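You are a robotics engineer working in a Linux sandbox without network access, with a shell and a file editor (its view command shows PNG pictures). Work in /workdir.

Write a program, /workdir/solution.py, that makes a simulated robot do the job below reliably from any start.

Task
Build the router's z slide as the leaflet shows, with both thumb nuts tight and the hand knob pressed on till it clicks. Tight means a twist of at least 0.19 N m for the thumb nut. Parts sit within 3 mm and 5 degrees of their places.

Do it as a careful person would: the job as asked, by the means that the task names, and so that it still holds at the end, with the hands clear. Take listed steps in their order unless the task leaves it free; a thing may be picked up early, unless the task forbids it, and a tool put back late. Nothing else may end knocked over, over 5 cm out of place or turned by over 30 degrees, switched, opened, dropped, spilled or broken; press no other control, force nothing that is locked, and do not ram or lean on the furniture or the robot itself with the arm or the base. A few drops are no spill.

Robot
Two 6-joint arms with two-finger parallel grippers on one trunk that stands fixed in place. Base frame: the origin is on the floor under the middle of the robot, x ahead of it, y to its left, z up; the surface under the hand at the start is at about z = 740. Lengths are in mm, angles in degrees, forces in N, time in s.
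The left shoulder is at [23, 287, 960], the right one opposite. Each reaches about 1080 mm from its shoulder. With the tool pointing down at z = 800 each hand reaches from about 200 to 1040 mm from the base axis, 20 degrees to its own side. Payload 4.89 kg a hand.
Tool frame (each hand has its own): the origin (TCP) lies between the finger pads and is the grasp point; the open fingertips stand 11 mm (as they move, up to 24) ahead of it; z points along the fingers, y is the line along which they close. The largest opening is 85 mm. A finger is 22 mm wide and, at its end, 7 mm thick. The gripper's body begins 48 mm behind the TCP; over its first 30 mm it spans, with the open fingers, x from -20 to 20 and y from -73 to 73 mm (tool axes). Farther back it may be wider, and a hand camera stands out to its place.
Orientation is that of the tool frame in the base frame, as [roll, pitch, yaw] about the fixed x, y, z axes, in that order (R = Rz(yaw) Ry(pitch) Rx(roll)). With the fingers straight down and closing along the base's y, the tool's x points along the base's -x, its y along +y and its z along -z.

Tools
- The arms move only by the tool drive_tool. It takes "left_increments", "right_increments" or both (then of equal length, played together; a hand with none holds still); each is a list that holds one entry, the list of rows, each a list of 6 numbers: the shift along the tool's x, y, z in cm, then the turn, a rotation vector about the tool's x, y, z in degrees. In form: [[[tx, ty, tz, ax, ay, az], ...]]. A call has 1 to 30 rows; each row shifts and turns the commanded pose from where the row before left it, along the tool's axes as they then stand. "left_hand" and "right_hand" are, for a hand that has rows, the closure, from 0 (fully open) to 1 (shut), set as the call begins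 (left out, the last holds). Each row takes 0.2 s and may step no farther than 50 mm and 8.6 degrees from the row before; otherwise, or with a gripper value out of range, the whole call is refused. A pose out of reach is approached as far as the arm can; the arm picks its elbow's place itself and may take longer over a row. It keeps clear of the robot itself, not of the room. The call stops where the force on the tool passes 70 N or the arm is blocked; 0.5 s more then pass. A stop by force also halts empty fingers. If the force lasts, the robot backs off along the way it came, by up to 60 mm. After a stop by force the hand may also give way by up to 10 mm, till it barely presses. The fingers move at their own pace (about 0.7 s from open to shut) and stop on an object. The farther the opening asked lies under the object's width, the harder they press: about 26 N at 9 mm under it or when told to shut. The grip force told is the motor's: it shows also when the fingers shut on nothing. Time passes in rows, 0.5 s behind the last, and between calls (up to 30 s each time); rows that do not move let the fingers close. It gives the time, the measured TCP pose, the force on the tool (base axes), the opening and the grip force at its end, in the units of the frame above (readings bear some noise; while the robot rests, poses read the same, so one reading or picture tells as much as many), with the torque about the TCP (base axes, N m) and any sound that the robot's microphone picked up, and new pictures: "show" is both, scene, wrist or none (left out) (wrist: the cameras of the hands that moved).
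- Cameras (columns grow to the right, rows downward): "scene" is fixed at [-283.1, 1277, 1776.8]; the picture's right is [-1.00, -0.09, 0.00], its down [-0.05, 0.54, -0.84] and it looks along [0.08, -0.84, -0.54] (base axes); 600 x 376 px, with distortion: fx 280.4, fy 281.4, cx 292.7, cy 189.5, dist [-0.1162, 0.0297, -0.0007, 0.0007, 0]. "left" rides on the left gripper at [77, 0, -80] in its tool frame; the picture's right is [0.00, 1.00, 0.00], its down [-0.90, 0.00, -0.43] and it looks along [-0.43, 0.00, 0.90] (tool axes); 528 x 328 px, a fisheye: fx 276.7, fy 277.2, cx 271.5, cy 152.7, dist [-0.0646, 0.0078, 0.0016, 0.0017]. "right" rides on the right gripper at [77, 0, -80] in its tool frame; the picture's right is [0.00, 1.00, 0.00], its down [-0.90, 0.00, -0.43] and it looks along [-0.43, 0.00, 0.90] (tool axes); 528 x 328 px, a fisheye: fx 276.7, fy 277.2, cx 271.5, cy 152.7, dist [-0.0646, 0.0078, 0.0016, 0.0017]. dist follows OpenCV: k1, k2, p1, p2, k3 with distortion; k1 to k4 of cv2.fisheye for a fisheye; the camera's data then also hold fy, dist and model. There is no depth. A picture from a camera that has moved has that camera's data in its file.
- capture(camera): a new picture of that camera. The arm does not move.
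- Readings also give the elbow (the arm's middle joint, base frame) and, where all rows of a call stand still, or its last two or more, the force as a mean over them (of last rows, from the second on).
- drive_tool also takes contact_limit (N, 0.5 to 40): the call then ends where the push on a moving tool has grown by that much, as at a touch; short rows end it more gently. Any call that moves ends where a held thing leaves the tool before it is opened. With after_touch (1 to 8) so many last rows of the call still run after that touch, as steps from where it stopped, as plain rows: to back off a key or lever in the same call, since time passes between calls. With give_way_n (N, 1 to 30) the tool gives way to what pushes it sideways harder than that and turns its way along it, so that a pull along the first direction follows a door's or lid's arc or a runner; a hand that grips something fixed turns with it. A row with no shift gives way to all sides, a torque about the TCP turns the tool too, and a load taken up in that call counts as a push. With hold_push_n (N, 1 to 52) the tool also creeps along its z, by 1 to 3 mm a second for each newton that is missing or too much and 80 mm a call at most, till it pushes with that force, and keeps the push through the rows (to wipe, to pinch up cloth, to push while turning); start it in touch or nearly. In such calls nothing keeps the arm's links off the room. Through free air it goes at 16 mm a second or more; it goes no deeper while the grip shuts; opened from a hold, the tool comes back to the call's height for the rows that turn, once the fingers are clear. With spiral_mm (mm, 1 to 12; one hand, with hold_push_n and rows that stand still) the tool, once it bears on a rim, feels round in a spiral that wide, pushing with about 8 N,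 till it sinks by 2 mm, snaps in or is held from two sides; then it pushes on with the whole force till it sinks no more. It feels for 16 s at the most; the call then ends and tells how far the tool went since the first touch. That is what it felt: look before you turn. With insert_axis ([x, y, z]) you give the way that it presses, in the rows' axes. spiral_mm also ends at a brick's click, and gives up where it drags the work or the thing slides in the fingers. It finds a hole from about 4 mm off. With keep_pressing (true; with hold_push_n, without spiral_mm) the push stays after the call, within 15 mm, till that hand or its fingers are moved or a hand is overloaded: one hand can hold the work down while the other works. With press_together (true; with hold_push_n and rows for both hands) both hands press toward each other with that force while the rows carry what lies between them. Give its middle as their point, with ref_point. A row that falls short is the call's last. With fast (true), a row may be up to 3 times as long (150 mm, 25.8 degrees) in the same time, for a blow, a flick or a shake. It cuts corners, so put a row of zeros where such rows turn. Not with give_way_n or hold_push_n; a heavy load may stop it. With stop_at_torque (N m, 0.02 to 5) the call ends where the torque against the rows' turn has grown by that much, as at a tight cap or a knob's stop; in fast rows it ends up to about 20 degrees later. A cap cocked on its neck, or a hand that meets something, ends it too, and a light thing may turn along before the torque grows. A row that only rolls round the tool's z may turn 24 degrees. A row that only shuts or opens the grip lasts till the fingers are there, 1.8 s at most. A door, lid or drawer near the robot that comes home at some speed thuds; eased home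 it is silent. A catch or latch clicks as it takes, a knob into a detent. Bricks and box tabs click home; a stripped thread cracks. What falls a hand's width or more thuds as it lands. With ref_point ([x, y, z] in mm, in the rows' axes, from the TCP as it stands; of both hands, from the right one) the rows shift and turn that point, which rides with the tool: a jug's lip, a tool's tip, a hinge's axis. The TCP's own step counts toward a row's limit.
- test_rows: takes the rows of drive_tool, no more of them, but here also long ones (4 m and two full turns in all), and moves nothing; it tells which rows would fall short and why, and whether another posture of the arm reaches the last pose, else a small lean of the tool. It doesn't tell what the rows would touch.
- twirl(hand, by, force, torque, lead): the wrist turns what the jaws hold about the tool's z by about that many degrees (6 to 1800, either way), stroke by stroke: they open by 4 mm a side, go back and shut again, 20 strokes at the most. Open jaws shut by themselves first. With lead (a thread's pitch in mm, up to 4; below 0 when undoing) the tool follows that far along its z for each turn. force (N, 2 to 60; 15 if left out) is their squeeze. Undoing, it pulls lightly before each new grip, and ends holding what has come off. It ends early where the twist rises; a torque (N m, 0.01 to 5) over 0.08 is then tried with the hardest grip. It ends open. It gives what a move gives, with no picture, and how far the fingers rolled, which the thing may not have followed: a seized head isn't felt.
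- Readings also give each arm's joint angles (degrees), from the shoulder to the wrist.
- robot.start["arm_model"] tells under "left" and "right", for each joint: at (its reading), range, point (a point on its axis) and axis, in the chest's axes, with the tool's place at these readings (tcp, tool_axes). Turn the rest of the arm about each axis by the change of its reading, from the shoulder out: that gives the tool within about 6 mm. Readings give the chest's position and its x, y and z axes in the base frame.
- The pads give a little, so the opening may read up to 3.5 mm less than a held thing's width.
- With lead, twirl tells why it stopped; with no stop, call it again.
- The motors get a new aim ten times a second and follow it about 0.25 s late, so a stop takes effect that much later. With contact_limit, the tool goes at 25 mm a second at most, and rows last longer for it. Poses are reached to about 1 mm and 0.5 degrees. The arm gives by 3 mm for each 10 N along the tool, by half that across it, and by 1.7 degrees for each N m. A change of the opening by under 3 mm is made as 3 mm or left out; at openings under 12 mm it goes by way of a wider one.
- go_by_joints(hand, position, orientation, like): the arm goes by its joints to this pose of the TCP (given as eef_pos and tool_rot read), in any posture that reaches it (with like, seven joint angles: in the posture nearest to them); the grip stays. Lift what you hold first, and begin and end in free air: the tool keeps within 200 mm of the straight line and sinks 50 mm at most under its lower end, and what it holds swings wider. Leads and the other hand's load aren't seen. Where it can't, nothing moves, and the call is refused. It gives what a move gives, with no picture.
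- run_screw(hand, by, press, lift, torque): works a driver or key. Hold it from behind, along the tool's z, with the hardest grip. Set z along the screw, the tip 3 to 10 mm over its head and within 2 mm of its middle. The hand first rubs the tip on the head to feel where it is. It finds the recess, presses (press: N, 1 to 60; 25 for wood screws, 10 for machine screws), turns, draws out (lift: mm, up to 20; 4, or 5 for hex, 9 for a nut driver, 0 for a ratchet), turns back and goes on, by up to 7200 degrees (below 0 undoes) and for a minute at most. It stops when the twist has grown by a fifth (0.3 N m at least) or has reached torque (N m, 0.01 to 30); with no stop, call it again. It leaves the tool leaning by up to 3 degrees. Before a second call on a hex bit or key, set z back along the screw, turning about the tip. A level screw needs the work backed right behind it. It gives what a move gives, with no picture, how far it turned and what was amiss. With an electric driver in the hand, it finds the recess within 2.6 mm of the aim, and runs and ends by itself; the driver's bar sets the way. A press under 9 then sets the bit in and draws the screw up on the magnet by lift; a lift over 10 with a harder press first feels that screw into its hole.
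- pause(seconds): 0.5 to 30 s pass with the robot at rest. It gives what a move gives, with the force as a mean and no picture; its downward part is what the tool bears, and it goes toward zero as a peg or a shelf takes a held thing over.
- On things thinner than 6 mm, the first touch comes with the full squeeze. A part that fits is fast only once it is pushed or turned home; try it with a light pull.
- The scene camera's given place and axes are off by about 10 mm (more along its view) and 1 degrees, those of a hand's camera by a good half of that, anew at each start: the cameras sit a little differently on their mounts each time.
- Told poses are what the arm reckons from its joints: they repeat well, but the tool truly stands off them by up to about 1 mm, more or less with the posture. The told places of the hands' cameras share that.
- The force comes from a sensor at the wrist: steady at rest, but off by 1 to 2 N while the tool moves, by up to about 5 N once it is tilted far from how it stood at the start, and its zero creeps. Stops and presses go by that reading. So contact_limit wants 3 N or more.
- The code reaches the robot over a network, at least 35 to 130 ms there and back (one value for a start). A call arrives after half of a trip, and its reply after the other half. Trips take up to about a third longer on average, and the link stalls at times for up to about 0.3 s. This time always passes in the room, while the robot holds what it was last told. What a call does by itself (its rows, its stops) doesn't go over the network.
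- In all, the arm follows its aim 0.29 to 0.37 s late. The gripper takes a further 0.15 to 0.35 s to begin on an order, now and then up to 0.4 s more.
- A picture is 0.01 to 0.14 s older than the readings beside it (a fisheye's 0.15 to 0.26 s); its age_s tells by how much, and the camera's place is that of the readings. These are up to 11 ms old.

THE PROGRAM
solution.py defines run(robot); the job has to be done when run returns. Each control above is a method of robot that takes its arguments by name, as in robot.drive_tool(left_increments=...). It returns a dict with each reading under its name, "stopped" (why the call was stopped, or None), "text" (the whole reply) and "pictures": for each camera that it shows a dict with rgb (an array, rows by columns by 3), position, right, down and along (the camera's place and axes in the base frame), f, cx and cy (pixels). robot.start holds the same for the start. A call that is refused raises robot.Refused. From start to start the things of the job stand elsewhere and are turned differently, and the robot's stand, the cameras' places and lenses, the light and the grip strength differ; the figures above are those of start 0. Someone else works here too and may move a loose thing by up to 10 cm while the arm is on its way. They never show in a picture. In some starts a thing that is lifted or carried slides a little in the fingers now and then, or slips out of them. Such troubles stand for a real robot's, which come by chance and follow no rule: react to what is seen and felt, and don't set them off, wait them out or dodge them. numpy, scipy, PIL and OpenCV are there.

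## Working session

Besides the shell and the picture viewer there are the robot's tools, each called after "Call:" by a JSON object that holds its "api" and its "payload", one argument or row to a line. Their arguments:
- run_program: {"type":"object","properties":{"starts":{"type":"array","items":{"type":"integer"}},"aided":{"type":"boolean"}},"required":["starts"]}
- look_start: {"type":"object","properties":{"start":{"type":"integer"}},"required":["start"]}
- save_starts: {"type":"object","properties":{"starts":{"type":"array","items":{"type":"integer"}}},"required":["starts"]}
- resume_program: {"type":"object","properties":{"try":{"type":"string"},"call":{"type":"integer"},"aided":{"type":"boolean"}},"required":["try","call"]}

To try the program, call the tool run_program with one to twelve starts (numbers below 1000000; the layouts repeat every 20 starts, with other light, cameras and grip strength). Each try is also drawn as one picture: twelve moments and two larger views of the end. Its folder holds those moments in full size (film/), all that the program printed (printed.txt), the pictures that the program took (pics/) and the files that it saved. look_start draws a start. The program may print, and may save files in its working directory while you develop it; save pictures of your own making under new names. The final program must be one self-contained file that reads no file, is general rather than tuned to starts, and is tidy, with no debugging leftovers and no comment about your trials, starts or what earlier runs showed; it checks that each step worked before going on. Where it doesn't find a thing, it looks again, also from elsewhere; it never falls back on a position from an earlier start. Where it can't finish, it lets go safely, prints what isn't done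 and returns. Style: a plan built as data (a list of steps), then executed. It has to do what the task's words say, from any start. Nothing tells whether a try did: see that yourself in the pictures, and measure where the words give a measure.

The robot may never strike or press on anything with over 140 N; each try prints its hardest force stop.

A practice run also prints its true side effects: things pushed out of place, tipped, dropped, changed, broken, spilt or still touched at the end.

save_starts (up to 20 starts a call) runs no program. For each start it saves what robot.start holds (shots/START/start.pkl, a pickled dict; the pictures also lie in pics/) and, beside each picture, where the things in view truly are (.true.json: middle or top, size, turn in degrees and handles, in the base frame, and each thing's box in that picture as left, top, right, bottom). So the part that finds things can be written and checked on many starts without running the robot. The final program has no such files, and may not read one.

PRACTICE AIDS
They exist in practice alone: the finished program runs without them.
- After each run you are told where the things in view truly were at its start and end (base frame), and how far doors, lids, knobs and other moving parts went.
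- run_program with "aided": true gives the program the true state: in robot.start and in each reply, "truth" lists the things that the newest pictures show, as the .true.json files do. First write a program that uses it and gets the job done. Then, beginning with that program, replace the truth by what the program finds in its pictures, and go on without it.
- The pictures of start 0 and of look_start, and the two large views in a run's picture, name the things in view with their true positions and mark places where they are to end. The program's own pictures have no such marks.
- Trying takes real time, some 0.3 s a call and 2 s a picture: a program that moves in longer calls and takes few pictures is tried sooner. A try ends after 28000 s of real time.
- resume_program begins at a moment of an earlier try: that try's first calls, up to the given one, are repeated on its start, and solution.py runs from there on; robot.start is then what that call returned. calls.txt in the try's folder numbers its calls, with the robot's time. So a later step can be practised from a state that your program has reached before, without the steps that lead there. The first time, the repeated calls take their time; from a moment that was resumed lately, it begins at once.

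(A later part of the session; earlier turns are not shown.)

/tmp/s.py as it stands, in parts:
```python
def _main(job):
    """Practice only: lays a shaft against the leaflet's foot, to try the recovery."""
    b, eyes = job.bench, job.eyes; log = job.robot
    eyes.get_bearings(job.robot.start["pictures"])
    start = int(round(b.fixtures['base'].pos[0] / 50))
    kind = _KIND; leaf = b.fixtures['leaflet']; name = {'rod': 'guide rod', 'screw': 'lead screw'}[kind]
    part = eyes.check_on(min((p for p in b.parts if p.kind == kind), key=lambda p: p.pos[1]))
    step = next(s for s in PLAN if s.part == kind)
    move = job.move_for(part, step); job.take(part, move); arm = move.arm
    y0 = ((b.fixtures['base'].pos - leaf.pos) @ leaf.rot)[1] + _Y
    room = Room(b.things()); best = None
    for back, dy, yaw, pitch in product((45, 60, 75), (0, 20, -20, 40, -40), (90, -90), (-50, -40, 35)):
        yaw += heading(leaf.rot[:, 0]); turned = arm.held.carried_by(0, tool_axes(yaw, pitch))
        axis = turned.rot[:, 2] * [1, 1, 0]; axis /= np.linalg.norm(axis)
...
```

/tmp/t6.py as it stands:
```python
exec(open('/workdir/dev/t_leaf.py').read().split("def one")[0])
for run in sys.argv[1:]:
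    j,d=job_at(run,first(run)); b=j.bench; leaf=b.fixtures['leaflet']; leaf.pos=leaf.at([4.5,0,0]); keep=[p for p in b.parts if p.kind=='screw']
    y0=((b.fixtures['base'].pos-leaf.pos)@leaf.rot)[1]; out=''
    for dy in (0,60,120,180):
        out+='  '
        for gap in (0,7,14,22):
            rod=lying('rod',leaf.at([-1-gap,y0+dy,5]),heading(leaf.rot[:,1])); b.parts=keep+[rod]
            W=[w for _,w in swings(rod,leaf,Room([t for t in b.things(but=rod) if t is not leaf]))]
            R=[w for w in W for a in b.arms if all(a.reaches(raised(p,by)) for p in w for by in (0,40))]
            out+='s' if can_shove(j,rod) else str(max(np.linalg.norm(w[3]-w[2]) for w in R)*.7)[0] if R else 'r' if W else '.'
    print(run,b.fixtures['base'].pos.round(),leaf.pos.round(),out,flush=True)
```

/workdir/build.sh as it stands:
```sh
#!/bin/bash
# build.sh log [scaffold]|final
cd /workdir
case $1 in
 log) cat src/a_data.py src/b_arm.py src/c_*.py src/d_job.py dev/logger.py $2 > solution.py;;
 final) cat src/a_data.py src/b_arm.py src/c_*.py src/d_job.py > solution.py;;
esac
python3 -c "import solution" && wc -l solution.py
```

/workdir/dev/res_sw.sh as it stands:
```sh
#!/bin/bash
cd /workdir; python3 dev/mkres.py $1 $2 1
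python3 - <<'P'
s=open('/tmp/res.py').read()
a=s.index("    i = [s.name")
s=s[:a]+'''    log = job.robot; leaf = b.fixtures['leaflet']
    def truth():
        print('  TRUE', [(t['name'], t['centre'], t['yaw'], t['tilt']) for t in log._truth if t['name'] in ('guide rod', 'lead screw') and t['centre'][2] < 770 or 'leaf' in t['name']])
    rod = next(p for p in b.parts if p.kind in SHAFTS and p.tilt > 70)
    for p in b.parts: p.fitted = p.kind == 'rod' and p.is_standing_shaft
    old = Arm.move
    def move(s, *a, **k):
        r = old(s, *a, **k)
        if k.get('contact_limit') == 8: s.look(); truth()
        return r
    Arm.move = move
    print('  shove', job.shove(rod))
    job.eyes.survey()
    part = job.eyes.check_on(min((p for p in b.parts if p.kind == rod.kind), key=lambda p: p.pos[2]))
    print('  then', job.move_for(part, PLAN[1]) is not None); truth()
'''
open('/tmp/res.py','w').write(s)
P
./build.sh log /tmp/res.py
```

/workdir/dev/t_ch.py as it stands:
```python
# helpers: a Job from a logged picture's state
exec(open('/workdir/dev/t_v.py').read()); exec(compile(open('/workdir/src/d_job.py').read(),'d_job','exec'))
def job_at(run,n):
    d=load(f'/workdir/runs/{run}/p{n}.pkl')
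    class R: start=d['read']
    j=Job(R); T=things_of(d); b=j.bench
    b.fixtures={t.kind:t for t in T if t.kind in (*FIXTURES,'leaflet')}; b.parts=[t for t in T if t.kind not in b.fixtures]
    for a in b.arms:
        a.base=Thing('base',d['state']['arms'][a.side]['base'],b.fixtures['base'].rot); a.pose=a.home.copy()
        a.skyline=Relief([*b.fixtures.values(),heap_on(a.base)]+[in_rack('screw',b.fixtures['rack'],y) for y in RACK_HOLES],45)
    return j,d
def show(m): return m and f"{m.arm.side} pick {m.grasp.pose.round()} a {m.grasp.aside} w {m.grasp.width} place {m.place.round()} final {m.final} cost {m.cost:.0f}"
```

```bash
cd /workdir && cut -c1-260 runs/045_start102/log.txt | grep -v "PIC" | head -30; grep -v "^[0-9]" runs/045_start102/log.txt | tail -5 | cut -c1-300
```

```text
1 l drive d=[-3.3,0.0,-75.0] n=7 -> t=294.7 p=[857.2,29.7,930.4] r=[179.9,2.5,-180.0] f=[0.8,-0.2,-0.4] w=85.3 g=0.0 
2 l drive d=[434.3,437.4,-69.9] n=29 -> t=301.3 p=[422.3,466.0,989.8] r=[-179.9,0.0,179.8] f=[0.5,-0.3,-0.7] w=85.3 g=0.0 
3 l drive d=[2.8,2.8,-30.0] n=2 -> t=302.4 p=[419.5,469.2,1020.3] r=[-179.9,0.0,179.8] f=[0.7,-0.2,-0.3] w=85.3 g=0.0 
4 r drive hand=0.65 d=[-523.4,285.1,89.4] n=29 -> t=309.1 p=[841.1,-34.0,930.2] r=[-179.8,0.0,-143.6] f=[0.3,0.0,-0.2] w=30.4 g=0.1 
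5 r drive d=[-0.1,-1.2,125.5] n=12 -> t=312.2 p=[841.9,-35.2,804.2] r=[179.9,-0.4,-144.1] f=[0.3,0.4,0.2] w=30.4 g=0.1 [bush [781,-19,757] -153/0] 
6 r drive contact_limit=6.0 d=[-0.1,-0.3,39.9] n=11 -> t=315.2 p=[842.0,-35.4,764.8] r=[179.9,-0.4,-144.1] f=[0.5,-0.2,0.6] w=30.4 g=0.0 [bush [781,-19,757] -153/0] 
7 r drive contact_limit=8 d=[-18.0,-12.6,0.0] n=6 -> t=317.2 p=[863.8,-34.6,764.5] r=[179.9,-0.4,-144.1] f=[0.2,0.5,-0.3] w=30.4 g=0.0 [rod [875,29,745] 1/90] 
  TRUE [('guide rod', [875.0, 29.0, 745.0], 1.0, 90), ('slide leaflet', [978.0, 58.0, 873.0], -88.0, 0)]
9 r drive contact_limit=8 d=[-10.4,14.7,0.0] n=5 -> t=319.1 p=[863.7,-16.4,764.3] r=[179.9,-0.4,-144.1] f=[0.6,-0.4,0.2] w=30.4 g=0.0 [rod [873,35,745] 0/90] 
  TRUE [('guide rod', [873.0, 35.0, 745.0], 0.0, 90), ('slide leaflet', [979.0, 58.0, 873.0], -88.0, 0)]
11 r drive contact_limit=8 d=[31.7,62.5,0.0] n=16 -> t=323.1 p=[800.6,16.2,764.5] r=[179.9,-0.4,-144.1] f=[0.8,-0.2,0.3] w=30.4 g=0.6 [bush [781,-19,757] -153/0] 
  TRUE [('guide rod', [845.0, 62.0, 745.0], -33.0, 90), ('slide leaflet', [979.0, 58.0, 873.0], -88.0, 0)]
13 r drive d=[0.0,0.0,-40.0] n=4 -> t=324.8 p=[801.0,15.8,804.3] r=[179.9,-0.2,-144.1] f=[0.6,0.0,-0.3] w=30.4 g=0.0 [bush [781,-19,757] -153/0] 
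  SHOVE rod calls 13
  shove True
14 r drive d=[0.0,0.0,-125.4] n=10 -> t=327.8 p=[801.0,15.6,929.2] r=[179.9,-0.2,-144.1] f=[0.7,0.5,-0.6] w=30.4 g=0.0 
15 r drive hand=0.0 d=[337.6,-55.7,39.5] n=16 -> t=331.7 p=[538.6,-206.9,946.3] r=[179.9,-20.2,-154.9] f=[0.7,-0.5,0.7] w=85.3 g=0.1 
17 r drive hand=0.0 d=[-121.8,-124.8,-43.3] n=9 -> t=334.5 p=[706.7,-266.4,960.7] r=[179.8,-3.4,-154.9] f=[0.2,0.0,0.3] w=85.3 g=0.1 
19 r drive hand=0.0 d=[-168.1,122.6,8.1] n=11 -> t=337.7 p=[738.4,-55.4,942.3] r=[179.9,-3.7,-110.1] f=[0.8,-0.3,0.6] w=85.3 g=0.1 
21 r drive hand=0.0 d=[52.7,188.8,15.8] n=10 -> t=340.8 p=[554.3,26.0,937.3] r=[-179.9,-15.5,-154.8] f=[0.5,-0.6,0.7] w=85.3 g=0.0 
23 r drive d=[238.2,-448.8,-44.0] n=25 -> t=346.8 p=[420.4,-470.4,1019.3] r=[179.9,0.0,-179.9] f=[0.6,0.3,-0.3] w=85.3 g=0.1 
24 l drive hand=0.0 d=[-77.7,-215.1,63.4] n=14 -> t=350.5 p=[540.0,272.2,947.1] r=[180.0,-20.7,-154.7] f=[0.2,0.7,-0.7] w=85.3 g=0.0 
26 l drive hand=0.0 d=[-146.6,-70.1,-48.9] n=9 -> t=353.3 p=[707.5,272.8,960.7] r=[-179.9,-3.8,-155.1] f=[0.1,-0.4,-0.3] w=85.3 g=0.1 
28 l drive hand=0.0 d=[10.5,-188.0,19.0] n=10 -> t=356.3 p=[712.6,79.8,942.4] r=[-179.8,-3.5,160.2] f=[0.8,0.5,-0.2] w=85.3 g=0.0 
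30 l drive hand=0.0 d=[151.0,-54.4,28.9] n=9 -> t=359.1 p=[554.7,25.4,937.8] r=[179.8,-15.6,-155.1] f=[0.6,0.5,-0.7] w=85.3 g=0.0 
  ok SURVEY 15 parts: screw[744,214,816]T0 carriage[519,-30,754]T0 bridge[820,126,747]T0 knob[528,-316,750]T0 bush[785,-323,757]T0 bush[780,-19,758]T0 nut[820,-159,747]T0 nut[655,111,748]T0 bearing[720,-155,752]T0 bearing[690,-209,755]T0 spacer[613,-86,745]T0 
32 l drive hand=0.0 d=[-236.6,-145.3,-23.8] n=14 -> t=367.6 p=[834.0,50.2,929.9] r=[-180.0,2.6,-130.0] f=[0.4,-0.4,-0.2] w=85.3 g=0.0 
33 l drive d=[3.5,-0.1,79.7] n=8 -> t=370.0 p=[834.4,50.5,849.9] r=[-180.0,2.6,-130.0] f=[0.4,-0.4,0.3] w=85.3 g=0.0 
35 l drive d=[0.0,-0.0,-1.1] n=2 -> t=371.4 p=[834.5,50.3,850.9] r=[-180.0,2.6,-130.0] f=[0.2,-0.5,0.1] w=85.3 g=0.1 
36 l drive hand=0.0 d=[-16.0,4.1,-0.5] n=12 -> t=374.5 p=[847.4,61.7,851.3] r=[180.0,-7.7,-180.0] f=[-0.3,0.4,-0.1] w=85.3 g=0.1 
  ok SURVEY 15 parts: screw[744,214,816]T0 carriage[519,-30,754]T0 bridge[820,126,747]T0 knob[528,-316,750]T0 bush[785,-323,757]T0 bush[780,-19,758]T0 nut[820,-159,747]T0 nut[655,111,748]T0 bearing[720,-155,752]T0 bearing[690,-209,755]T0 spacer[613,-86,745]T0 buffer[754,-74,745]T0 buffer[900,-280,74
  ok EXAM 0.58 rod [844.2  60.  745. ] T90/90 err [-0.8 -2.   0. ]
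  MOVE left pick [822  26 765  57   0] a -15 w 10.0 place [483 100 765   0   0] cost 10
  then True
  TRUE [('guide rod', [845.0, 62.0, 745.0], -33.0, 90), ('slide leaflet', [979.0, 58.0, 873.0], -88.0, 0)]
```

View /workdir/runs/045_start102/film.png

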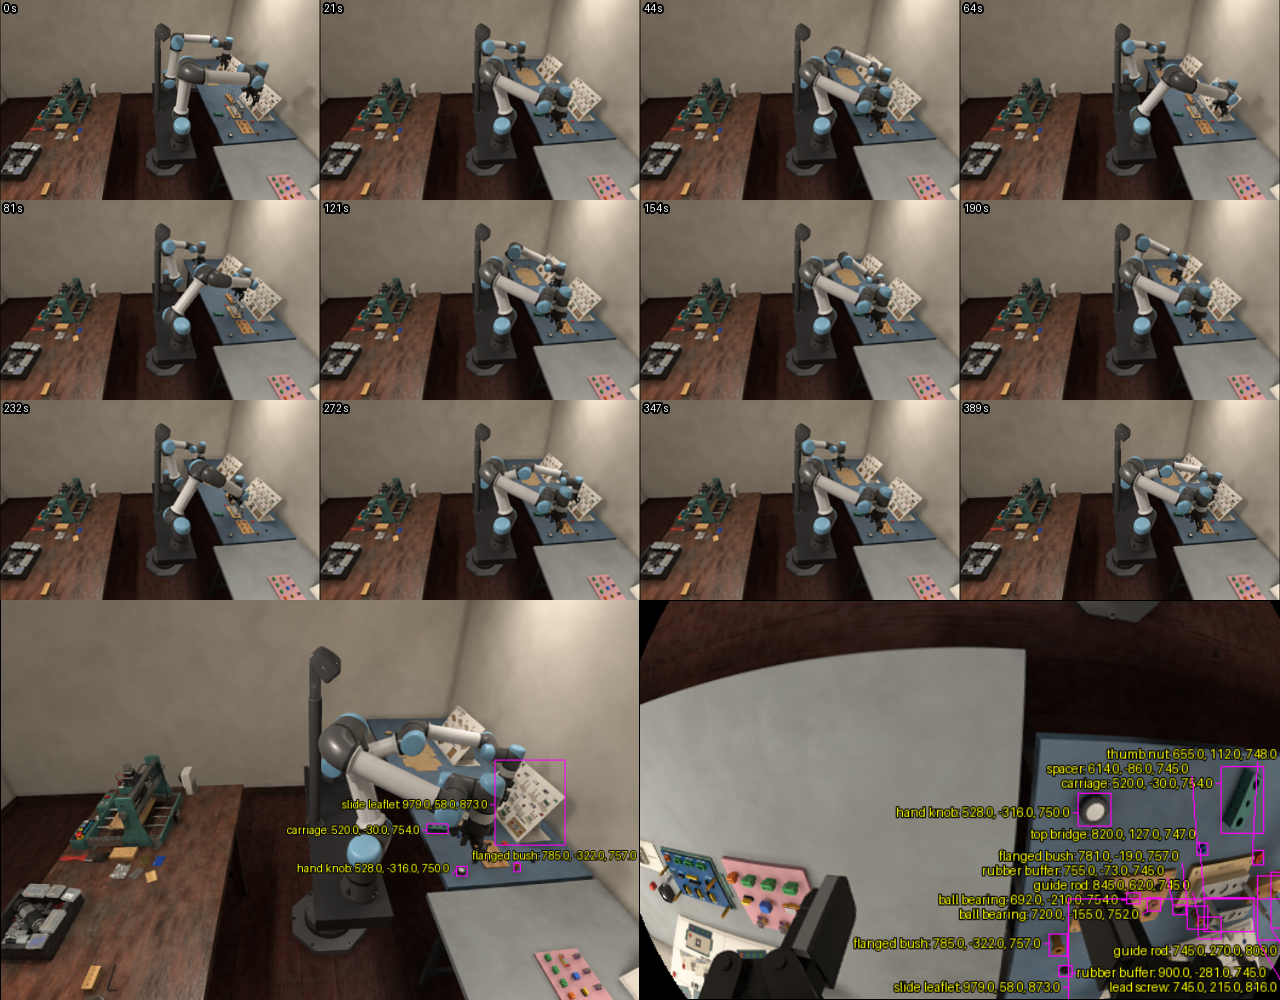

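```bash
cd /workdir && dev/res_sw.sh 044_start107 110
```

```text
first guide rod
2135 solution.py
```

Call:
{"api": "resume_program", "payload": {
  "try": "044_start107",
  "call": 110,
  "aided": true
}}

```text
start 107: the program ran to its end; ended at 343 s after 42 calls; force stops 0; side effects: none; picture: runs/046_start107/film.png
truly, at the start (base frame, mm): ball bearing middle [732.0, -100.0, 752.0], turned -79.0 degrees; guide rod middle [745.0, 370.0, 809.0], turned -90.0 degrees; rubber buffer middle [476.0, -37.0, 745.0], turned -12.0 degrees; flanged bush middle [823.0, 16.0, 757.0], turned 179.0 degrees; ball bearing middle [688.0, -111.0, 755.0], turned -83.0 degrees; guide rod middle [745.0, 260.0, 809.0], turned -90.0 degrees; rubber buffer middle [594.0, -241.0, 745.0], turned 141.0 degrees; flanged bush middle [760.0, 43.0, 757.0], turned -35.0 degrees; carriage middle [843.0, 376.0, 754.0], turned -37.0 degrees; lead screw middle [745.0, 315.0, 816.0], turned -90.0 degrees; top bridge middle [560.0, 30.0, 747.0], turned 107.0 degrees; spacer middle [781.0, -16.0, 745.0], turned 168.0 degrees; thumb nut middle [645.0, 224.0, 748.0], turned -173.0 degrees; thumb nut middle [524.0, -175.0, 748.0], turned 19.0 degrees; hand knob middle [519.0, -95.0, 750.0], turned -128.0 degrees
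truly, at the end (base frame, mm): ball bearing middle [732.0, -100.0, 752.0], turned -79.0 degrees; guide rod middle [745.0, 370.0, 809.0], turned -90.0 degrees; rubber buffer middle [476.0, -37.0, 745.0], turned -12.0 degrees; flanged bush middle [823.0, 16.0, 757.0], turned 179.0 degrees; ball bearing middle [688.0, -111.0, 755.0], turned -83.0 degrees; guide rod middle [825.0, 114.0, 745.0], turned 36.0 degrees; rubber buffer middle [594.0, -241.0, 745.0], turned 141.0 degrees; flanged bush middle [760.0, 43.0, 757.0], turned -35.0 degrees; carriage middle [843.0, 376.0, 754.0], turned -37.0 degrees; lead screw middle [745.0, 315.0, 816.0], turned -90.0 degrees; top bridge middle [560.0, 30.0, 747.0], turned 107.0 degrees; spacer middle [781.0, -16.0, 745.0], turned 168.0 degrees; thumb nut middle [645.0, 224.0, 748.0], turned -173.0 degrees; thumb nut middle [524.0, -175.0, 748.0], turned 19.0 degrees; hand knob middle [519.0, -95.0, 750.0], turned -128.0 degrees; slide leaflet middle [962.0, 96.0, 873.0], turned -89.0 degrees
truly, parts that move: flat box lid flap turns from 90 (shut) to 0 (open) degrees: 0 at the start, 0 to 0 on the way, 0 at the end; flat box right lid wing turns from 90 (shut) to 0 (open) degrees: 0 at the start, 0 to 0 on the way, 0 at the end
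```

```bash
cd /workdir && grep -v "^[0-9]" runs/046_start107/log.txt | cut -c1-200; cd dev; sed -i 's/W=\[w for _,w in/W=[w for _,_,w in/' /tmp/t6.py; cat t_leaf.py | head -30; ls -d ../runs/037* ../runs/038* | tr '\n' ' '
```

```text
  TRUE [('guide rod', [854.0, 148.0, 745.0], 2.0, 90), ('slide leaflet', [961.0, 96.0, 873.0], -88.0, 0)]
  TRUE [('guide rod', [854.0, 142.0, 745.0], 3.0, 90), ('slide leaflet', [962.0, 96.0, 873.0], -89.0, 0)]
  TRUE [('guide rod', [826.0, 114.0, 745.0], 36.0, 90), ('slide leaflet', [962.0, 96.0, 873.0], -89.0, 0)]
  SHOVE rod calls 10
  shove True
  ok SURVEY 15 parts: screw[744,316,816]T0 carriage[842,377,754]T0 bridge[560,31,747]T0 knob[519,-95,750]T0 bush[760,43,757]T0 bush[823,16,757]T0 nut[644,225,748]T0 nut[523,-175,747]T0 bearing[732,-10
  ok EXAM 0.65 rod [824.6 116.4 745. ] T90/90 err [-0.4  2.4  0. ]
  ok MOVE left pick [801 149 767 -54  32] a 0 w 10.0 place [700  89 857  75 -58] cost 20
  then True
  TRUE [('guide rod', [825.0, 114.0, 745.0], 36.0, 90), ('slide leaflet', [962.0, 96.0, 873.0], -89.0, 0)]
exec(open('/workdir/dev/t_ch.py').read())
from multiprocessing import Pool
def lying(kind,pos,h): return Thing(kind,np.array(pos,float),about_z(h)@np.array([[0,0,1],[0,1,0],[-1,0,0.]]))
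def first(run):
    for f in files(run):
        d=pickle.load(open(f,'rb'))
        if d['state'] and d['state']['step']: return int(re.findall(r'p(\d+)\.pkl',f)[0])
def can_shove(j,part):
    room=Room(j.bench.things(but=part))
    return any(all(a.reaches(raised(p,by)) for p in w for by in (0,40)) for _,w in shoves(part,room) for a in j.bench.arms)
def one(run):
    j,d=job_at(run,first(run)); b=j.bench; leaf=b.fixtures['leaflet']; keep=[p for p in b.parts if p.kind=='screw']
    y0=((b.fixtures['base'].pos-leaf.pos)@leaf.rot)[1]+60
    out=f"{run} base {b.fixtures['base'].pos.round()} leaf {leaf.pos.round()} {heading(leaf.rot[:,0]):.0f}\n"
    for ang in (0,15,30,60,90):
        out+=f'  ang {ang:2d} '
        for gap in (0,10,20,30,45):
            rod=lying('rod',leaf.at([-4.6-gap-61*np.sin(np.radians(ang)),y0,5]),heading(leaf.rot[:,1])+ang)
            b.parts=keep+[rod]
            if plausibility(rod,b.things(but=rod))<1: out+='-'; continue
            m=j.move_for(rod,PLAN[2]); out+='G' if m and m.final else 'g' if m else 's' if can_shove(j,rod) else '.'
    return out
if __name__=='__main__':
    with Pool(4) as p:
        for o in p.imap(one,sys.argv[1:]): print(o,flush=True)
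../runs/037_start100 ../runs/037_start101 ../runs/037_start102 ../runs/037_start103 ../runs/037_start104 ../runs/037_start105 ../runs/037_start106 ../runs/037_start107 ../runs/037_start108 ../runs/037_start109 ../runs/038_start110 ../runs/038_start111 ../runs/038_start112 ../runs/038_start113 ../runs/038_start114 ../runs/038_start115 ../runs/038_start116 ../runs/038_start117 ../runs/038_start118 ../runs/038_start119 
```

```bash
cd /workdir/dev && sed -i 's/for _,w in shoves/for _,_,w in shoves/' t_leaf.py && export OMP_NUM_THREADS=1; (timeout 550 python3 /tmp/t6.py 037_start10{0..9} > /tmp/o1 2>&1 & timeout 550 python3 /tmp/t6.py 038_start11{0..9} > /tmp/o2 2>&1; wait); cat /tmp/o1 /tmp/o2
```

```text
037_start100 [794.   0. 740.] [986. 105. 740.]   rrrr  444s  rrrr  332s
037_start101 [594.  -0. 740.] [763. -24. 740.]   443s  44ss  2sss  ssss
037_start102 [695.  -1. 740.] [875.  55. 740.]   444s  444s  444s  4sss
037_start103 [795.  50. 740.] [959.  33. 740.]   443s  444s  344s  44ss
037_start104 [645. 151. 740.] [846.  79. 740.]   444s  4sss  4sss  ssss
037_start105 [744.   0. 740.] [941.  85. 740.]   444s  444s  444s  4sss
037_start106 [595. 100. 740.] [759. 199. 740.]   33ss  444s  433s  332s
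037_start107 [695. 101. 740.] [859.  93. 740.]   433s  444s  3sss  2sss
037_start108 [746.  -1. 740.] [934. 111. 740.]   444s  444s  444s  444s
037_start109 [744. 101. 740.] [925. 121. 740.]   444s  444s  433s  332s
038_start110 [844. 100. 740.] [1005.   27.  740.]   rrr3  rr4r  rrrs  ssss
038_start111 [745.  50. 740.] [953.  11. 740.]   444s  44ss  44ss  ssss
038_start112 [595.  -1. 740.] [812.  -9. 740.]   444s  444s  4sss  ssss
038_start113 [744.   1. 740.] [941.  -4. 740.]   444s  444s  444s  44ss
038_start114 [695. 100. 740.] [859. 189. 740.]   444s  444s  22.s  ...s
038_start115 [745.  99. 740.] [910.  41. 740.]   332s  22.s  ....  ....
038_start116 [694.   0. 740.] [907. -40. 740.]   444s  444s  44ss  4sss
038_start117 [695.  51. 740.] [868. -50. 740.]   444s  4sss  ssss  ssss
038_start118 [796.  -1. 740.] [980.  84. 740.]   rrrs  444s  rrrs  2..s
038_start119 [744.  50. 740.] [952.  66. 740.]   444s  444s  444s  4sss
```

```bash
cd /workdir && sed -i "s/    kind = _KIND; /    kind = _KIND or ('rod', 'screw')[int(round(b.fixtures['base'].pos[1] \/ 50)) % 2 == 0]; /" dev/s_leaf.py && (cat dev/s_leaf.py; echo "_KIND, _Y, _TO = None, 50, -19") > /tmp/s.py; ./build.sh log /tmp/s.py; grep -n "kind = _KIND" /tmp/s.py
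```

```text
2159 solution.py
8:    kind = _KIND or ('rod', 'screw')[int(round(b.fixtures['base'].pos[1] / 50)) % 2 == 0]; leaf = b.fixtures['leaflet']; name = {'rod': 'guide rod', 'screw': 'lead screw'}[kind]
```

Call:
{"api": "run_program", "payload": {
  "starts": [102,107,108,116,117,104,101,111],
  "aided": true
}}

```text
start 102: the program ran to its end; ended at 474 s after 200 calls; force stops 0; side effects: none; picture: runs/047_start102/film.png
truly, at the start (base frame, mm): ball bearing middle [692.0, -210.0, 754.0], turned -80.0 degrees; guide rod middle [745.0, 270.0, 809.0], turned -90.0 degrees; rubber buffer middle [900.0, -281.0, 745.0], turned 44.0 degrees; flanged bush middle [785.0, -322.0, 757.0], turned -3.0 degrees; ball bearing middle [720.0, -155.0, 752.0], turned -91.0 degrees; guide rod middle [745.0, 160.0, 809.0], turned -90.0 degrees; rubber buffer middle [755.0, -73.0, 745.0], turned -89.0 degrees; flanged bush middle [781.0, -19.0, 757.0], turned -153.0 degrees; carriage middle [520.0, -30.0, 754.0], turned 169.0 degrees; lead screw middle [745.0, 215.0, 816.0], turned -90.0 degrees; top bridge middle [824.0, 124.0, 747.0], turned 89.0 degrees; spacer middle [614.0, -86.0, 745.0], turned -109.0 degrees; thumb nut middle [655.0, 112.0, 748.0], turned -126.0 degrees; thumb nut middle [820.0, -159.0, 748.0], turned 164.0 degrees; hand knob middle [528.0, -316.0, 750.0], turned 72.0 degrees
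truly, at the end (base frame, mm): ball bearing middle [692.0, -210.0, 754.0], turned -80.0 degrees; guide rod middle [745.0, 270.0, 809.0], turned -90.0 degrees; rubber buffer middle [900.0, -281.0, 745.0], turned 44.0 degrees; flanged bush middle [785.0, -322.0, 757.0], turned -3.0 degrees; ball bearing middle [720.0, -155.0, 752.0], turned -91.0 degrees; guide rod middle [745.0, 160.0, 809.0], turned -90.0 degrees; rubber buffer middle [755.0, -73.0, 745.0], turned -89.0 degrees; flanged bush middle [781.0, -19.0, 757.0], turned -153.0 degrees; carriage middle [520.0, -30.0, 754.0], turned 169.0 degrees; lead screw middle [840.0, 60.0, 749.0], turned -54.0 degrees; top bridge middle [819.0, 128.0, 747.0], turned 81.0 degrees; spacer middle [614.0, -86.0, 745.0], turned -109.0 degrees; thumb nut middle [655.0, 112.0, 748.0], turned -126.0 degrees; hand knob middle [528.0, -316.0, 750.0], turned 72.0 degrees; flat box right lid wing middle [568.0, 664.0, 741.0], turned to 0.0 degrees (shut 90.0, open 0.0); flat box lid flap middle [670.0, 570.0, 741.0], turned to 0.0 degrees (shut 90.0, open 0.0)
truly, parts that move: flat box right lid wing turns from 90 (shut) to 0 (open) degrees: 0 at the start, 0 to 0 on the way, 0 at the end; flat box lid flap turns from 90 (shut) to 0 (open) degrees: 0 at the start, 0 to 0 on the way, 0 at the end

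start 107: the program ran to its end; ended at 313 s after 138 calls; force stops 0; side effects: none; picture: runs/047_start107/film.png
truly, at the start (base frame, mm): ball bearing middle [732.0, -100.0, 752.0], turned -79.0 degrees; guide rod middle [745.0, 370.0, 809.0], turned -90.0 degrees; rubber buffer middle [476.0, -37.0, 745.0], turned -12.0 degrees; flanged bush middle [823.0, 16.0, 757.0], turned 179.0 degrees; ball bearing middle [688.0, -111.0, 755.0], turned -83.0 degrees; guide rod middle [745.0, 260.0, 809.0], turned -90.0 degrees; rubber buffer middle [594.0, -241.0, 745.0], turned 141.0 degrees; flanged bush middle [760.0, 43.0, 757.0], turned -35.0 degrees; carriage middle [843.0, 376.0, 754.0], turned -37.0 degrees; lead screw middle [745.0, 315.0, 816.0], turned -90.0 degrees; top bridge middle [560.0, 30.0, 747.0], turned 107.0 degrees; spacer middle [781.0, -16.0, 745.0], turned 168.0 degrees; thumb nut middle [645.0, 224.0, 748.0], turned -173.0 degrees; thumb nut middle [524.0, -175.0, 748.0], turned 19.0 degrees; hand knob middle [519.0, -95.0, 750.0], turned -128.0 degrees
truly, at the end (base frame, mm): ball bearing middle [732.0, -100.0, 752.0], turned -79.0 degrees; guide rod middle [745.0, 370.0, 809.0], turned -90.0 degrees; rubber buffer middle [476.0, -37.0, 745.0], turned -12.0 degrees; flanged bush middle [823.0, 16.0, 757.0], turned 179.0 degrees; ball bearing middle [688.0, -111.0, 755.0], turned -83.0 degrees; guide rod middle [745.0, 260.0, 809.0], turned -90.0 degrees; rubber buffer middle [594.0, -241.0, 745.0], turned 141.0 degrees; flanged bush middle [760.0, 43.0, 757.0], turned -35.0 degrees; carriage middle [843.0, 376.0, 754.0], turned -37.0 degrees; lead screw middle [815.0, 167.0, 749.0], turned 4.0 degrees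; top bridge middle [560.0, 30.0, 747.0], turned 107.0 degrees; spacer middle [781.0, -16.0, 745.0], turned 168.0 degrees; thumb nut middle [645.0, 224.0, 748.0], turned -173.0 degrees; thumb nut middle [524.0, -175.0, 748.0], turned 19.0 degrees; hand knob middle [519.0, -95.0, 750.0], turned -128.0 degrees; flat box lid flap middle [670.0, 670.0, 741.0], turned to 0.0 degrees (shut 90.0, open 0.0)
truly, parts that move: flat box lid flap turns from 90 (shut) to 0 (open) degrees: 0 at the start, 0 to 0 on the way, 0 at the end; flat box right lid wing turns from 90 (shut) to 0 (open) degrees: 0 at the start, 0 to 0 on the way, 0 at the end

start 108: the program ran to its end; ended at 335 s after 141 calls; force stops 0; side effects: none; picture: runs/047_start108/film.png
truly, at the start (base frame, mm): ball bearing middle [741.0, -196.0, 752.0], turned -86.0 degrees; guide rod middle [795.0, 270.0, 809.0], turned -90.0 degrees; rubber buffer middle [562.0, -242.0, 745.0], turned 68.0 degrees; flanged bush middle [605.0, -241.0, 757.0], turned 103.0 degrees; ball bearing middle [790.0, -160.0, 760.0], turned -90.0 degrees; guide rod middle [795.0, 160.0, 809.0], turned -90.0 degrees; rubber buffer middle [623.0, -175.0, 745.0], turned 159.0 degrees; carriage middle [623.0, 89.0, 754.0], turned 0.0 degrees; lead screw middle [795.0, 215.0, 816.0], turned -90.0 degrees; top bridge middle [658.0, 222.0, 747.0], turned 156.0 degrees; spacer middle [632.0, -136.0, 745.0], turned 34.0 degrees; thumb nut middle [816.0, 11.0, 748.0], turned 158.0 degrees; thumb nut middle [545.0, 22.0, 748.0], turned 87.0 degrees; hand knob middle [653.0, -43.0, 750.0], turned -7.0 degrees
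truly, at the end (base frame, mm): guide rod middle [795.0, 270.0, 809.0], turned -90.0 degrees; rubber buffer middle [562.0, -242.0, 745.0], turned 68.0 degrees; flanged bush middle [605.0, -241.0, 757.0], turned 103.0 degrees; guide rod middle [795.0, 160.0, 809.0], turned -90.0 degrees; rubber buffer middle [623.0, -175.0, 745.0], turned 159.0 degrees; carriage middle [623.0, 89.0, 754.0], turned 0.0 degrees; lead screw middle [881.0, 43.0, 749.0], turned -6.0 degrees; top bridge middle [658.0, 222.0, 747.0], turned 156.0 degrees; spacer middle [632.0, -136.0, 745.0], turned 34.0 degrees; thumb nut middle [816.0, 11.0, 748.0], turned 158.0 degrees; thumb nut middle [545.0, 22.0, 748.0], turned 87.0 degrees; hand knob middle [653.0, -43.0, 750.0], turned -7.0 degrees; flat box right lid wing middle [618.0, 664.0, 741.0], turned to 0.0 degrees (shut 90.0, open 0.0); flat box lid flap middle [720.0, 570.0, 741.0], turned to 0.0 degrees (shut 90.0, open 0.0)
truly, parts that move: flat box right lid wing turns from 90 (shut) to 0 (open) degrees: 0 at the start, 0 to 0 on the way, 0 at the end; flat box lid flap turns from 90 (shut) to 0 (open) degrees: 0 at the start, 0 to 0 on the way, 0 at the end

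start 116: the program ran to its end; ended at 426 s after 183 calls; force stops 0; side effects: none; picture: runs/047_start116/film.png
truly, at the start (base frame, mm): ball bearing middle [737.0, -205.0, 754.0], turned -75.0 degrees; guide rod middle [745.0, 270.0, 809.0], turned -90.0 degrees; rubber buffer middle [463.0, -142.0, 745.0], turned 12.0 degrees; flanged bush middle [528.0, -145.0, 757.0], turned 173.0 degrees; ball bearing middle [697.0, -162.0, 755.0], turned -91.0 degrees; guide rod middle [745.0, 160.0, 809.0], turned -90.0 degrees; rubber buffer middle [808.0, -133.0, 745.0], turned 134.0 degrees; flanged bush middle [572.0, -194.0, 757.0], turned -58.0 degrees; carriage middle [560.0, -12.0, 754.0], turned -102.0 degrees; lead screw middle [745.0, 215.0, 816.0], turned -90.0 degrees; top bridge middle [826.0, 173.0, 747.0], turned 99.0 degrees; spacer middle [807.0, -89.0, 745.0], turned -46.0 degrees; thumb nut middle [816.0, -31.0, 748.0], turned -133.0 degrees; thumb nut middle [607.0, -138.0, 748.0], turned 175.0 degrees; hand knob middle [522.0, -235.0, 750.0], turned 179.0 degrees
truly, at the end (base frame, mm): ball bearing middle [737.0, -205.0, 754.0], turned -75.0 degrees; guide rod middle [745.0, 270.0, 809.0], turned -90.0 degrees; rubber buffer middle [463.0, -142.0, 745.0], turned 12.0 degrees; flanged bush middle [528.0, -145.0, 757.0], turned 173.0 degrees; ball bearing middle [697.0, -162.0, 755.0], turned -91.0 degrees; guide rod middle [745.0, 160.0, 809.0], turned -90.0 degrees; rubber buffer middle [808.0, -133.0, 745.0], turned 134.0 degrees; flanged bush middle [572.0, -194.0, 757.0], turned -58.0 degrees; carriage middle [560.0, -12.0, 754.0], turned -102.0 degrees; lead screw middle [882.0, 21.0, 749.0], turned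 -149.0 degrees; top bridge middle [826.0, 173.0, 747.0], turned 99.0 degrees; spacer middle [807.0, -89.0, 745.0], turned -46.0 degrees; thumb nut middle [816.0, -31.0, 748.0], turned -133.0 degrees; thumb nut middle [607.0, -138.0, 748.0], turned 175.0 degrees; hand knob middle [522.0, -235.0, 750.0], turned 179.0 degrees; flat box right lid wing middle [568.0, 664.0, 741.0], turned to 0.0 degrees (shut 90.0, open 0.0)
truly, parts that move: flat box right lid wing turns from 90 (shut) to 0 (open) degrees: 0 at the start, 0 to 0 on the way, 0 at the end; flat box lid flap turns from 90 (shut) to 0 (open) degrees: 0 at the start, 0 to 0 on the way, 0 at the end; flat box lid turns from 90 (shut) to 0 (open) degrees: 0 at the start, 0 to 0 on the way, 0 at the end

start 117: the program ran to its end; ended at 654 s after 267 calls; force stops 0; side effects: none; picture: runs/047_start117/film.png
truly, at the start (base frame, mm): ball bearing middle [699.0, -117.0, 752.0], turned -97.0 degrees; guide rod middle [745.0, 320.0, 809.0], turned -90.0 degrees; rubber buffer middle [807.0, -228.0, 745.0], turned 54.0 degrees; flanged bush middle [535.0, -147.0, 757.0], turned 71.0 degrees; ball bearing middle [740.0, -110.0, 760.0], turned -90.0 degrees; guide rod middle [745.0, 210.0, 809.0], turned -90.0 degrees; rubber buffer middle [579.0, 114.0, 745.0], turned -135.0 degrees; flanged bush middle [630.0, 28.0, 757.0], turned 64.0 degrees; carriage middle [869.0, 233.0, 754.0], turned 28.0 degrees; lead screw middle [745.0, 265.0, 816.0], turned -90.0 degrees; top bridge middle [597.0, 205.0, 747.0], turned -17.0 degrees; spacer middle [775.0, -55.0, 745.0], turned -178.0 degrees; thumb nut middle [534.0, 84.0, 748.0], turned -5.0 degrees; thumb nut middle [775.0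, -11.0, 748.0], turned 119.0 degrees; hand knob middle [508.0, 22.0, 750.0], turned -65.0 degrees; flat box lid flap middle [670.0, 620.0, 741.0], turned to 0.0 degrees (shut 90.0, open 0.0)
truly, at the end (base frame, mm): ball bearing middle [699.0, -117.0, 752.0], turned -97.0 degrees; guide rod middle [745.0, 320.0, 809.0], turned -90.0 degrees; rubber buffer middle [807.0, -228.0, 745.0], turned 54.0 degrees; flanged bush middle [535.0, -147.0, 757.0], turned 71.0 degrees; ball bearing middle [740.0, -110.0, 760.0], turned -90.0 degrees; guide rod middle [695.0, 16.0, 817.0], turned -42.0 degrees; rubber buffer middle [579.0, 114.0, 745.0], turned -135.0 degrees; flanged bush middle [630.0, 28.0, 757.0], turned 64.0 degrees; carriage middle [869.0, 233.0, 754.0], turned 28.0 degrees; lead screw middle [745.0, 265.0, 816.0], turned -90.0 degrees; top bridge middle [597.0, 205.0, 747.0], turned -17.0 degrees; spacer middle [775.0, -55.0, 745.0], turned -178.0 degrees; thumb nut middle [534.0, 84.0, 748.0], turned -5.0 degrees; thumb nut middle [775.0, -11.0, 748.0], turned 119.0 degrees; hand knob middle [508.0, 22.0, 750.0], turned -65.0 degrees; flat box right lid wing middle [568.0, 714.0, 741.0], turned to 0.0 degrees (shut 90.0, open 0.0)
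truly, parts that move: flat box lid flap turns from 90 (shut) to 0 (open) degrees: 0 at the start, 0 to 0 on the way, 0 at the end; flat box right lid wing turns from 90 (shut) to 0 (open) degrees: 0 at the start, 0 to 0 on the way, 0 at the end

start 104: the program ran to its end; ended at 662 s after 275 calls; force stops 0; side effects: none; picture: runs/047_start104/film.png
truly, at the start (base frame, mm): ball bearing middle [631.0, -27.0, 755.0], turned -78.0 degrees; guide rod middle [695.0, 420.0, 809.0], turned -90.0 degrees; rubber buffer middle [446.0, 101.0, 745.0], turned 130.0 degrees; flanged bush middle [544.0, 149.0, 757.0], turned -51.0 degrees; ball bearing middle [674.0, -28.0, 752.0], turned -94.0 degrees; guide rod middle [695.0, 310.0, 809.0], turned -90.0 degrees; rubber buffer middle [614.0, -192.0, 745.0], turned -15.0 degrees; flanged bush middle [444.0, -27.0, 757.0], turned -168.0 degrees; carriage middle [566.0, 273.0, 754.0], turned -130.0 degrees; lead screw middle [695.0, 365.0, 816.0], turned -90.0 degrees; top bridge middle [505.0, 470.0, 747.0], turned -57.0 degrees; spacer middle [449.0, 35.0, 745.0], turned 160.0 degrees; thumb nut middle [472.0, 174.0, 748.0], turned 161.0 degrees; thumb nut middle [496.0, -202.0, 748.0], turned 154.0 degrees; hand knob middle [722.0, 53.0, 750.0], turned 123.0 degrees
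truly, at the end (base frame, mm): ball bearing middle [631.0, -27.0, 755.0], turned -78.0 degrees; guide rod middle [695.0, 420.0, 809.0], turned -90.0 degrees; rubber buffer middle [446.0, 101.0, 745.0], turned 130.0 degrees; flanged bush middle [544.0, 149.0, 757.0], turned -51.0 degrees; ball bearing middle [674.0, -28.0, 752.0], turned -94.0 degrees; guide rod middle [645.0, 116.0, 817.0], turned -100.0 degrees; rubber buffer middle [614.0, -192.0, 745.0], turned -15.0 degrees; flanged bush middle [444.0, -27.0, 757.0], turned -168.0 degrees; carriage middle [566.0, 273.0, 754.0], turned -130.0 degrees; lead screw middle [695.0, 365.0, 816.0], turned -90.0 degrees; top bridge middle [505.0, 470.0, 747.0], turned -57.0 degrees; spacer middle [449.0, 35.0, 745.0], turned 160.0 degrees; thumb nut middle [472.0, 174.0, 748.0], turned 161.0 degrees; thumb nut middle [496.0, -202.0, 748.0], turned 154.0 degrees; hand knob middle [722.0, 53.0, 750.0], turned 123.0 degrees; motor terminal middle [620.0, -599.0, 761.0], turned -90.0 degrees
truly, parts that move: flat box lid flap turns from 90 (shut) to 0 (open) degrees: 0 at the start, 0 to 0 on the way, 0 at the end

start 101: the program ran to its end; ended at 307 s after 137 calls; force stops 0; side effects: none; picture: runs/047_start101/film.png
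truly, at the start (base frame, mm): ball bearing middle [589.0, -178.0, 752.0], turned -77.0 degrees; guide rod middle [645.0, 270.0, 809.0], turned -90.0 degrees; rubber buffer middle [442.0, -275.0, 745.0], turned -133.0 degrees; flanged bush middle [673.0, -57.0, 757.0], turned 175.0 degrees; ball bearing middle [640.0, -160.0, 760.0], turned -90.0 degrees; guide rod middle [645.0, 160.0, 809.0], turned -90.0 degrees; rubber buffer middle [498.0, -12.0, 745.0], turned -92.0 degrees; flanged bush middle [407.0, -332.0, 757.0], turned -105.0 degrees; carriage middle [549.0, 251.0, 754.0], turned 166.0 degrees; lead screw middle [645.0, 215.0, 816.0], turned -90.0 degrees; top bridge middle [474.0, 140.0, 747.0], turned -160.0 degrees; spacer middle [387.0, -17.0, 745.0], turned -16.0 degrees; thumb nut middle [565.0, -109.0, 748.0], turned -131.0 degrees; thumb nut middle [535.0, -267.0, 748.0], turned 133.0 degrees; hand knob middle [349.0, 43.0, 750.0], turned 117.0 degrees; flat box lid flap middle [570.0, 570.0, 741.0], turned to 0.0 degrees (shut 90.0, open 0.0)
truly, at the end (base frame, mm): ball bearing middle [589.0, -178.0, 752.0], turned -77.0 degrees; guide rod middle [645.0, 270.0, 809.0], turned -90.0 degrees; rubber buffer middle [442.0, -275.0, 745.0], turned -133.0 degrees; flanged bush middle [673.0, -57.0, 757.0], turned 175.0 degrees; ball bearing middle [640.0, -160.0, 760.0], turned -90.0 degrees; guide rod middle [643.0, 161.0, 809.0], turned -90.0 degrees; rubber buffer middle [498.0, -12.0, 745.0], turned -92.0 degrees; flanged bush middle [407.0, -332.0, 757.0], turned -105.0 degrees; carriage middle [549.0, 251.0, 754.0], turned 166.0 degrees; lead screw middle [695.0, 78.0, 749.0], turned 10.0 degrees; top bridge middle [474.0, 140.0, 747.0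], turned -160.0 degrees; spacer middle [387.0, -17.0, 745.0], turned -16.0 degrees; thumb nut middle [565.0, -109.0, 748.0], turned -131.0 degrees; thumb nut middle [535.0, -267.0, 748.0], turned 133.0 degrees; hand knob middle [349.0, 43.0, 750.0], turned 117.0 degrees; flat box lid flap middle [570.0, 570.0, 741.0], turned to 0.0 degrees (shut 90.0, open 0.0)
truly, parts that move: flat box lid flap turns from 90 (shut) to 0 (open) degrees: 0 at the start, 0 to 0 on the way, 0 at the end; flat box right lid wing turns from 90 (shut) to 0 (open) degrees: 0 at the start, 0 to 0 on the way, 0 at the end

start 111: the program ran to its end; ended at 447 s after 186 calls; force stops 0; side effects: none; picture: runs/047_start111/film.png
truly, at the start (base frame, mm): ball bearing middle [741.0, -126.0, 752.0], turned -90.0 degrees; guide rod middle [795.0, 320.0, 809.0], turned -90.0 degrees; rubber buffer middle [836.0, -9.0, 745.0], turned 58.0 degrees; flanged bush middle [642.0, -175.0, 757.0], turned -118.0 degrees; ball bearing middle [788.0, -126.0, 756.0], turned -93.0 degrees; guide rod middle [795.0, 210.0, 809.0], turned -90.0 degrees; rubber buffer middle [617.0, -32.0, 745.0], turned 96.0 degrees; flanged bush middle [679.0, -36.0, 757.0], turned 65.0 degrees; carriage middle [644.0, 67.0, 754.0], turned -51.0 degrees; lead screw middle [795.0, 265.0, 816.0], turned -90.0 degrees; top bridge middle [638.0, 242.0, 747.0], turned -42.0 degrees; spacer middle [534.0, -67.0, 745.0], turned -50.0 degrees; thumb nut middle [672.0, -279.0, 748.0], turned -106.0 degrees; thumb nut middle [607.0, -107.0, 748.0], turned 51.0 degrees; hand knob middle [935.0, -257.0, 750.0], turned -12.0 degrees
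truly, at the end (base frame, mm): ball bearing middle [741.0, -126.0, 752.0], turned -90.0 degrees; guide rod middle [795.0, 320.0, 809.0], turned -90.0 degrees; rubber buffer middle [836.0, -9.0, 745.0], turned 58.0 degrees; flanged bush middle [642.0, -175.0, 757.0], turned -118.0 degrees; ball bearing middle [788.0, -126.0, 756.0], turned -93.0 degrees; guide rod middle [745.0, 16.0, 817.0], turned 56.0 degrees; rubber buffer middle [617.0, -32.0, 745.0], turned 96.0 degrees; flanged bush middle [679.0, -36.0, 757.0], turned 65.0 degrees; carriage middle [644.0, 67.0, 754.0], turned -51.0 degrees; lead screw middle [795.0, 265.0, 816.0], turned -90.0 degrees; top bridge middle [638.0, 242.0, 747.0], turned -42.0 degrees; spacer middle [534.0, -67.0, 745.0], turned -50.0 degrees; thumb nut middle [672.0, -279.0, 748.0], turned -106.0 degrees; thumb nut middle [607.0, -107.0, 748.0], turned 51.0 degrees; hand knob middle [935.0, -257.0, 750.0], turned -12.0 degrees; flat box right lid wing middle [618.0, 714.0, 741.0], turned to 0.0 degrees (shut 90.0, open 0.0)
truly, parts that move: flat box right lid wing turns from 90 (shut) to 0 (open) degrees: 0 at the start, 0 to 0 on the way, 0 at the end; flat box lid flap turns from 90 (shut) to 0 (open) degrees: 0 at the start, 0 to 0 on the way, 0 at the end
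```

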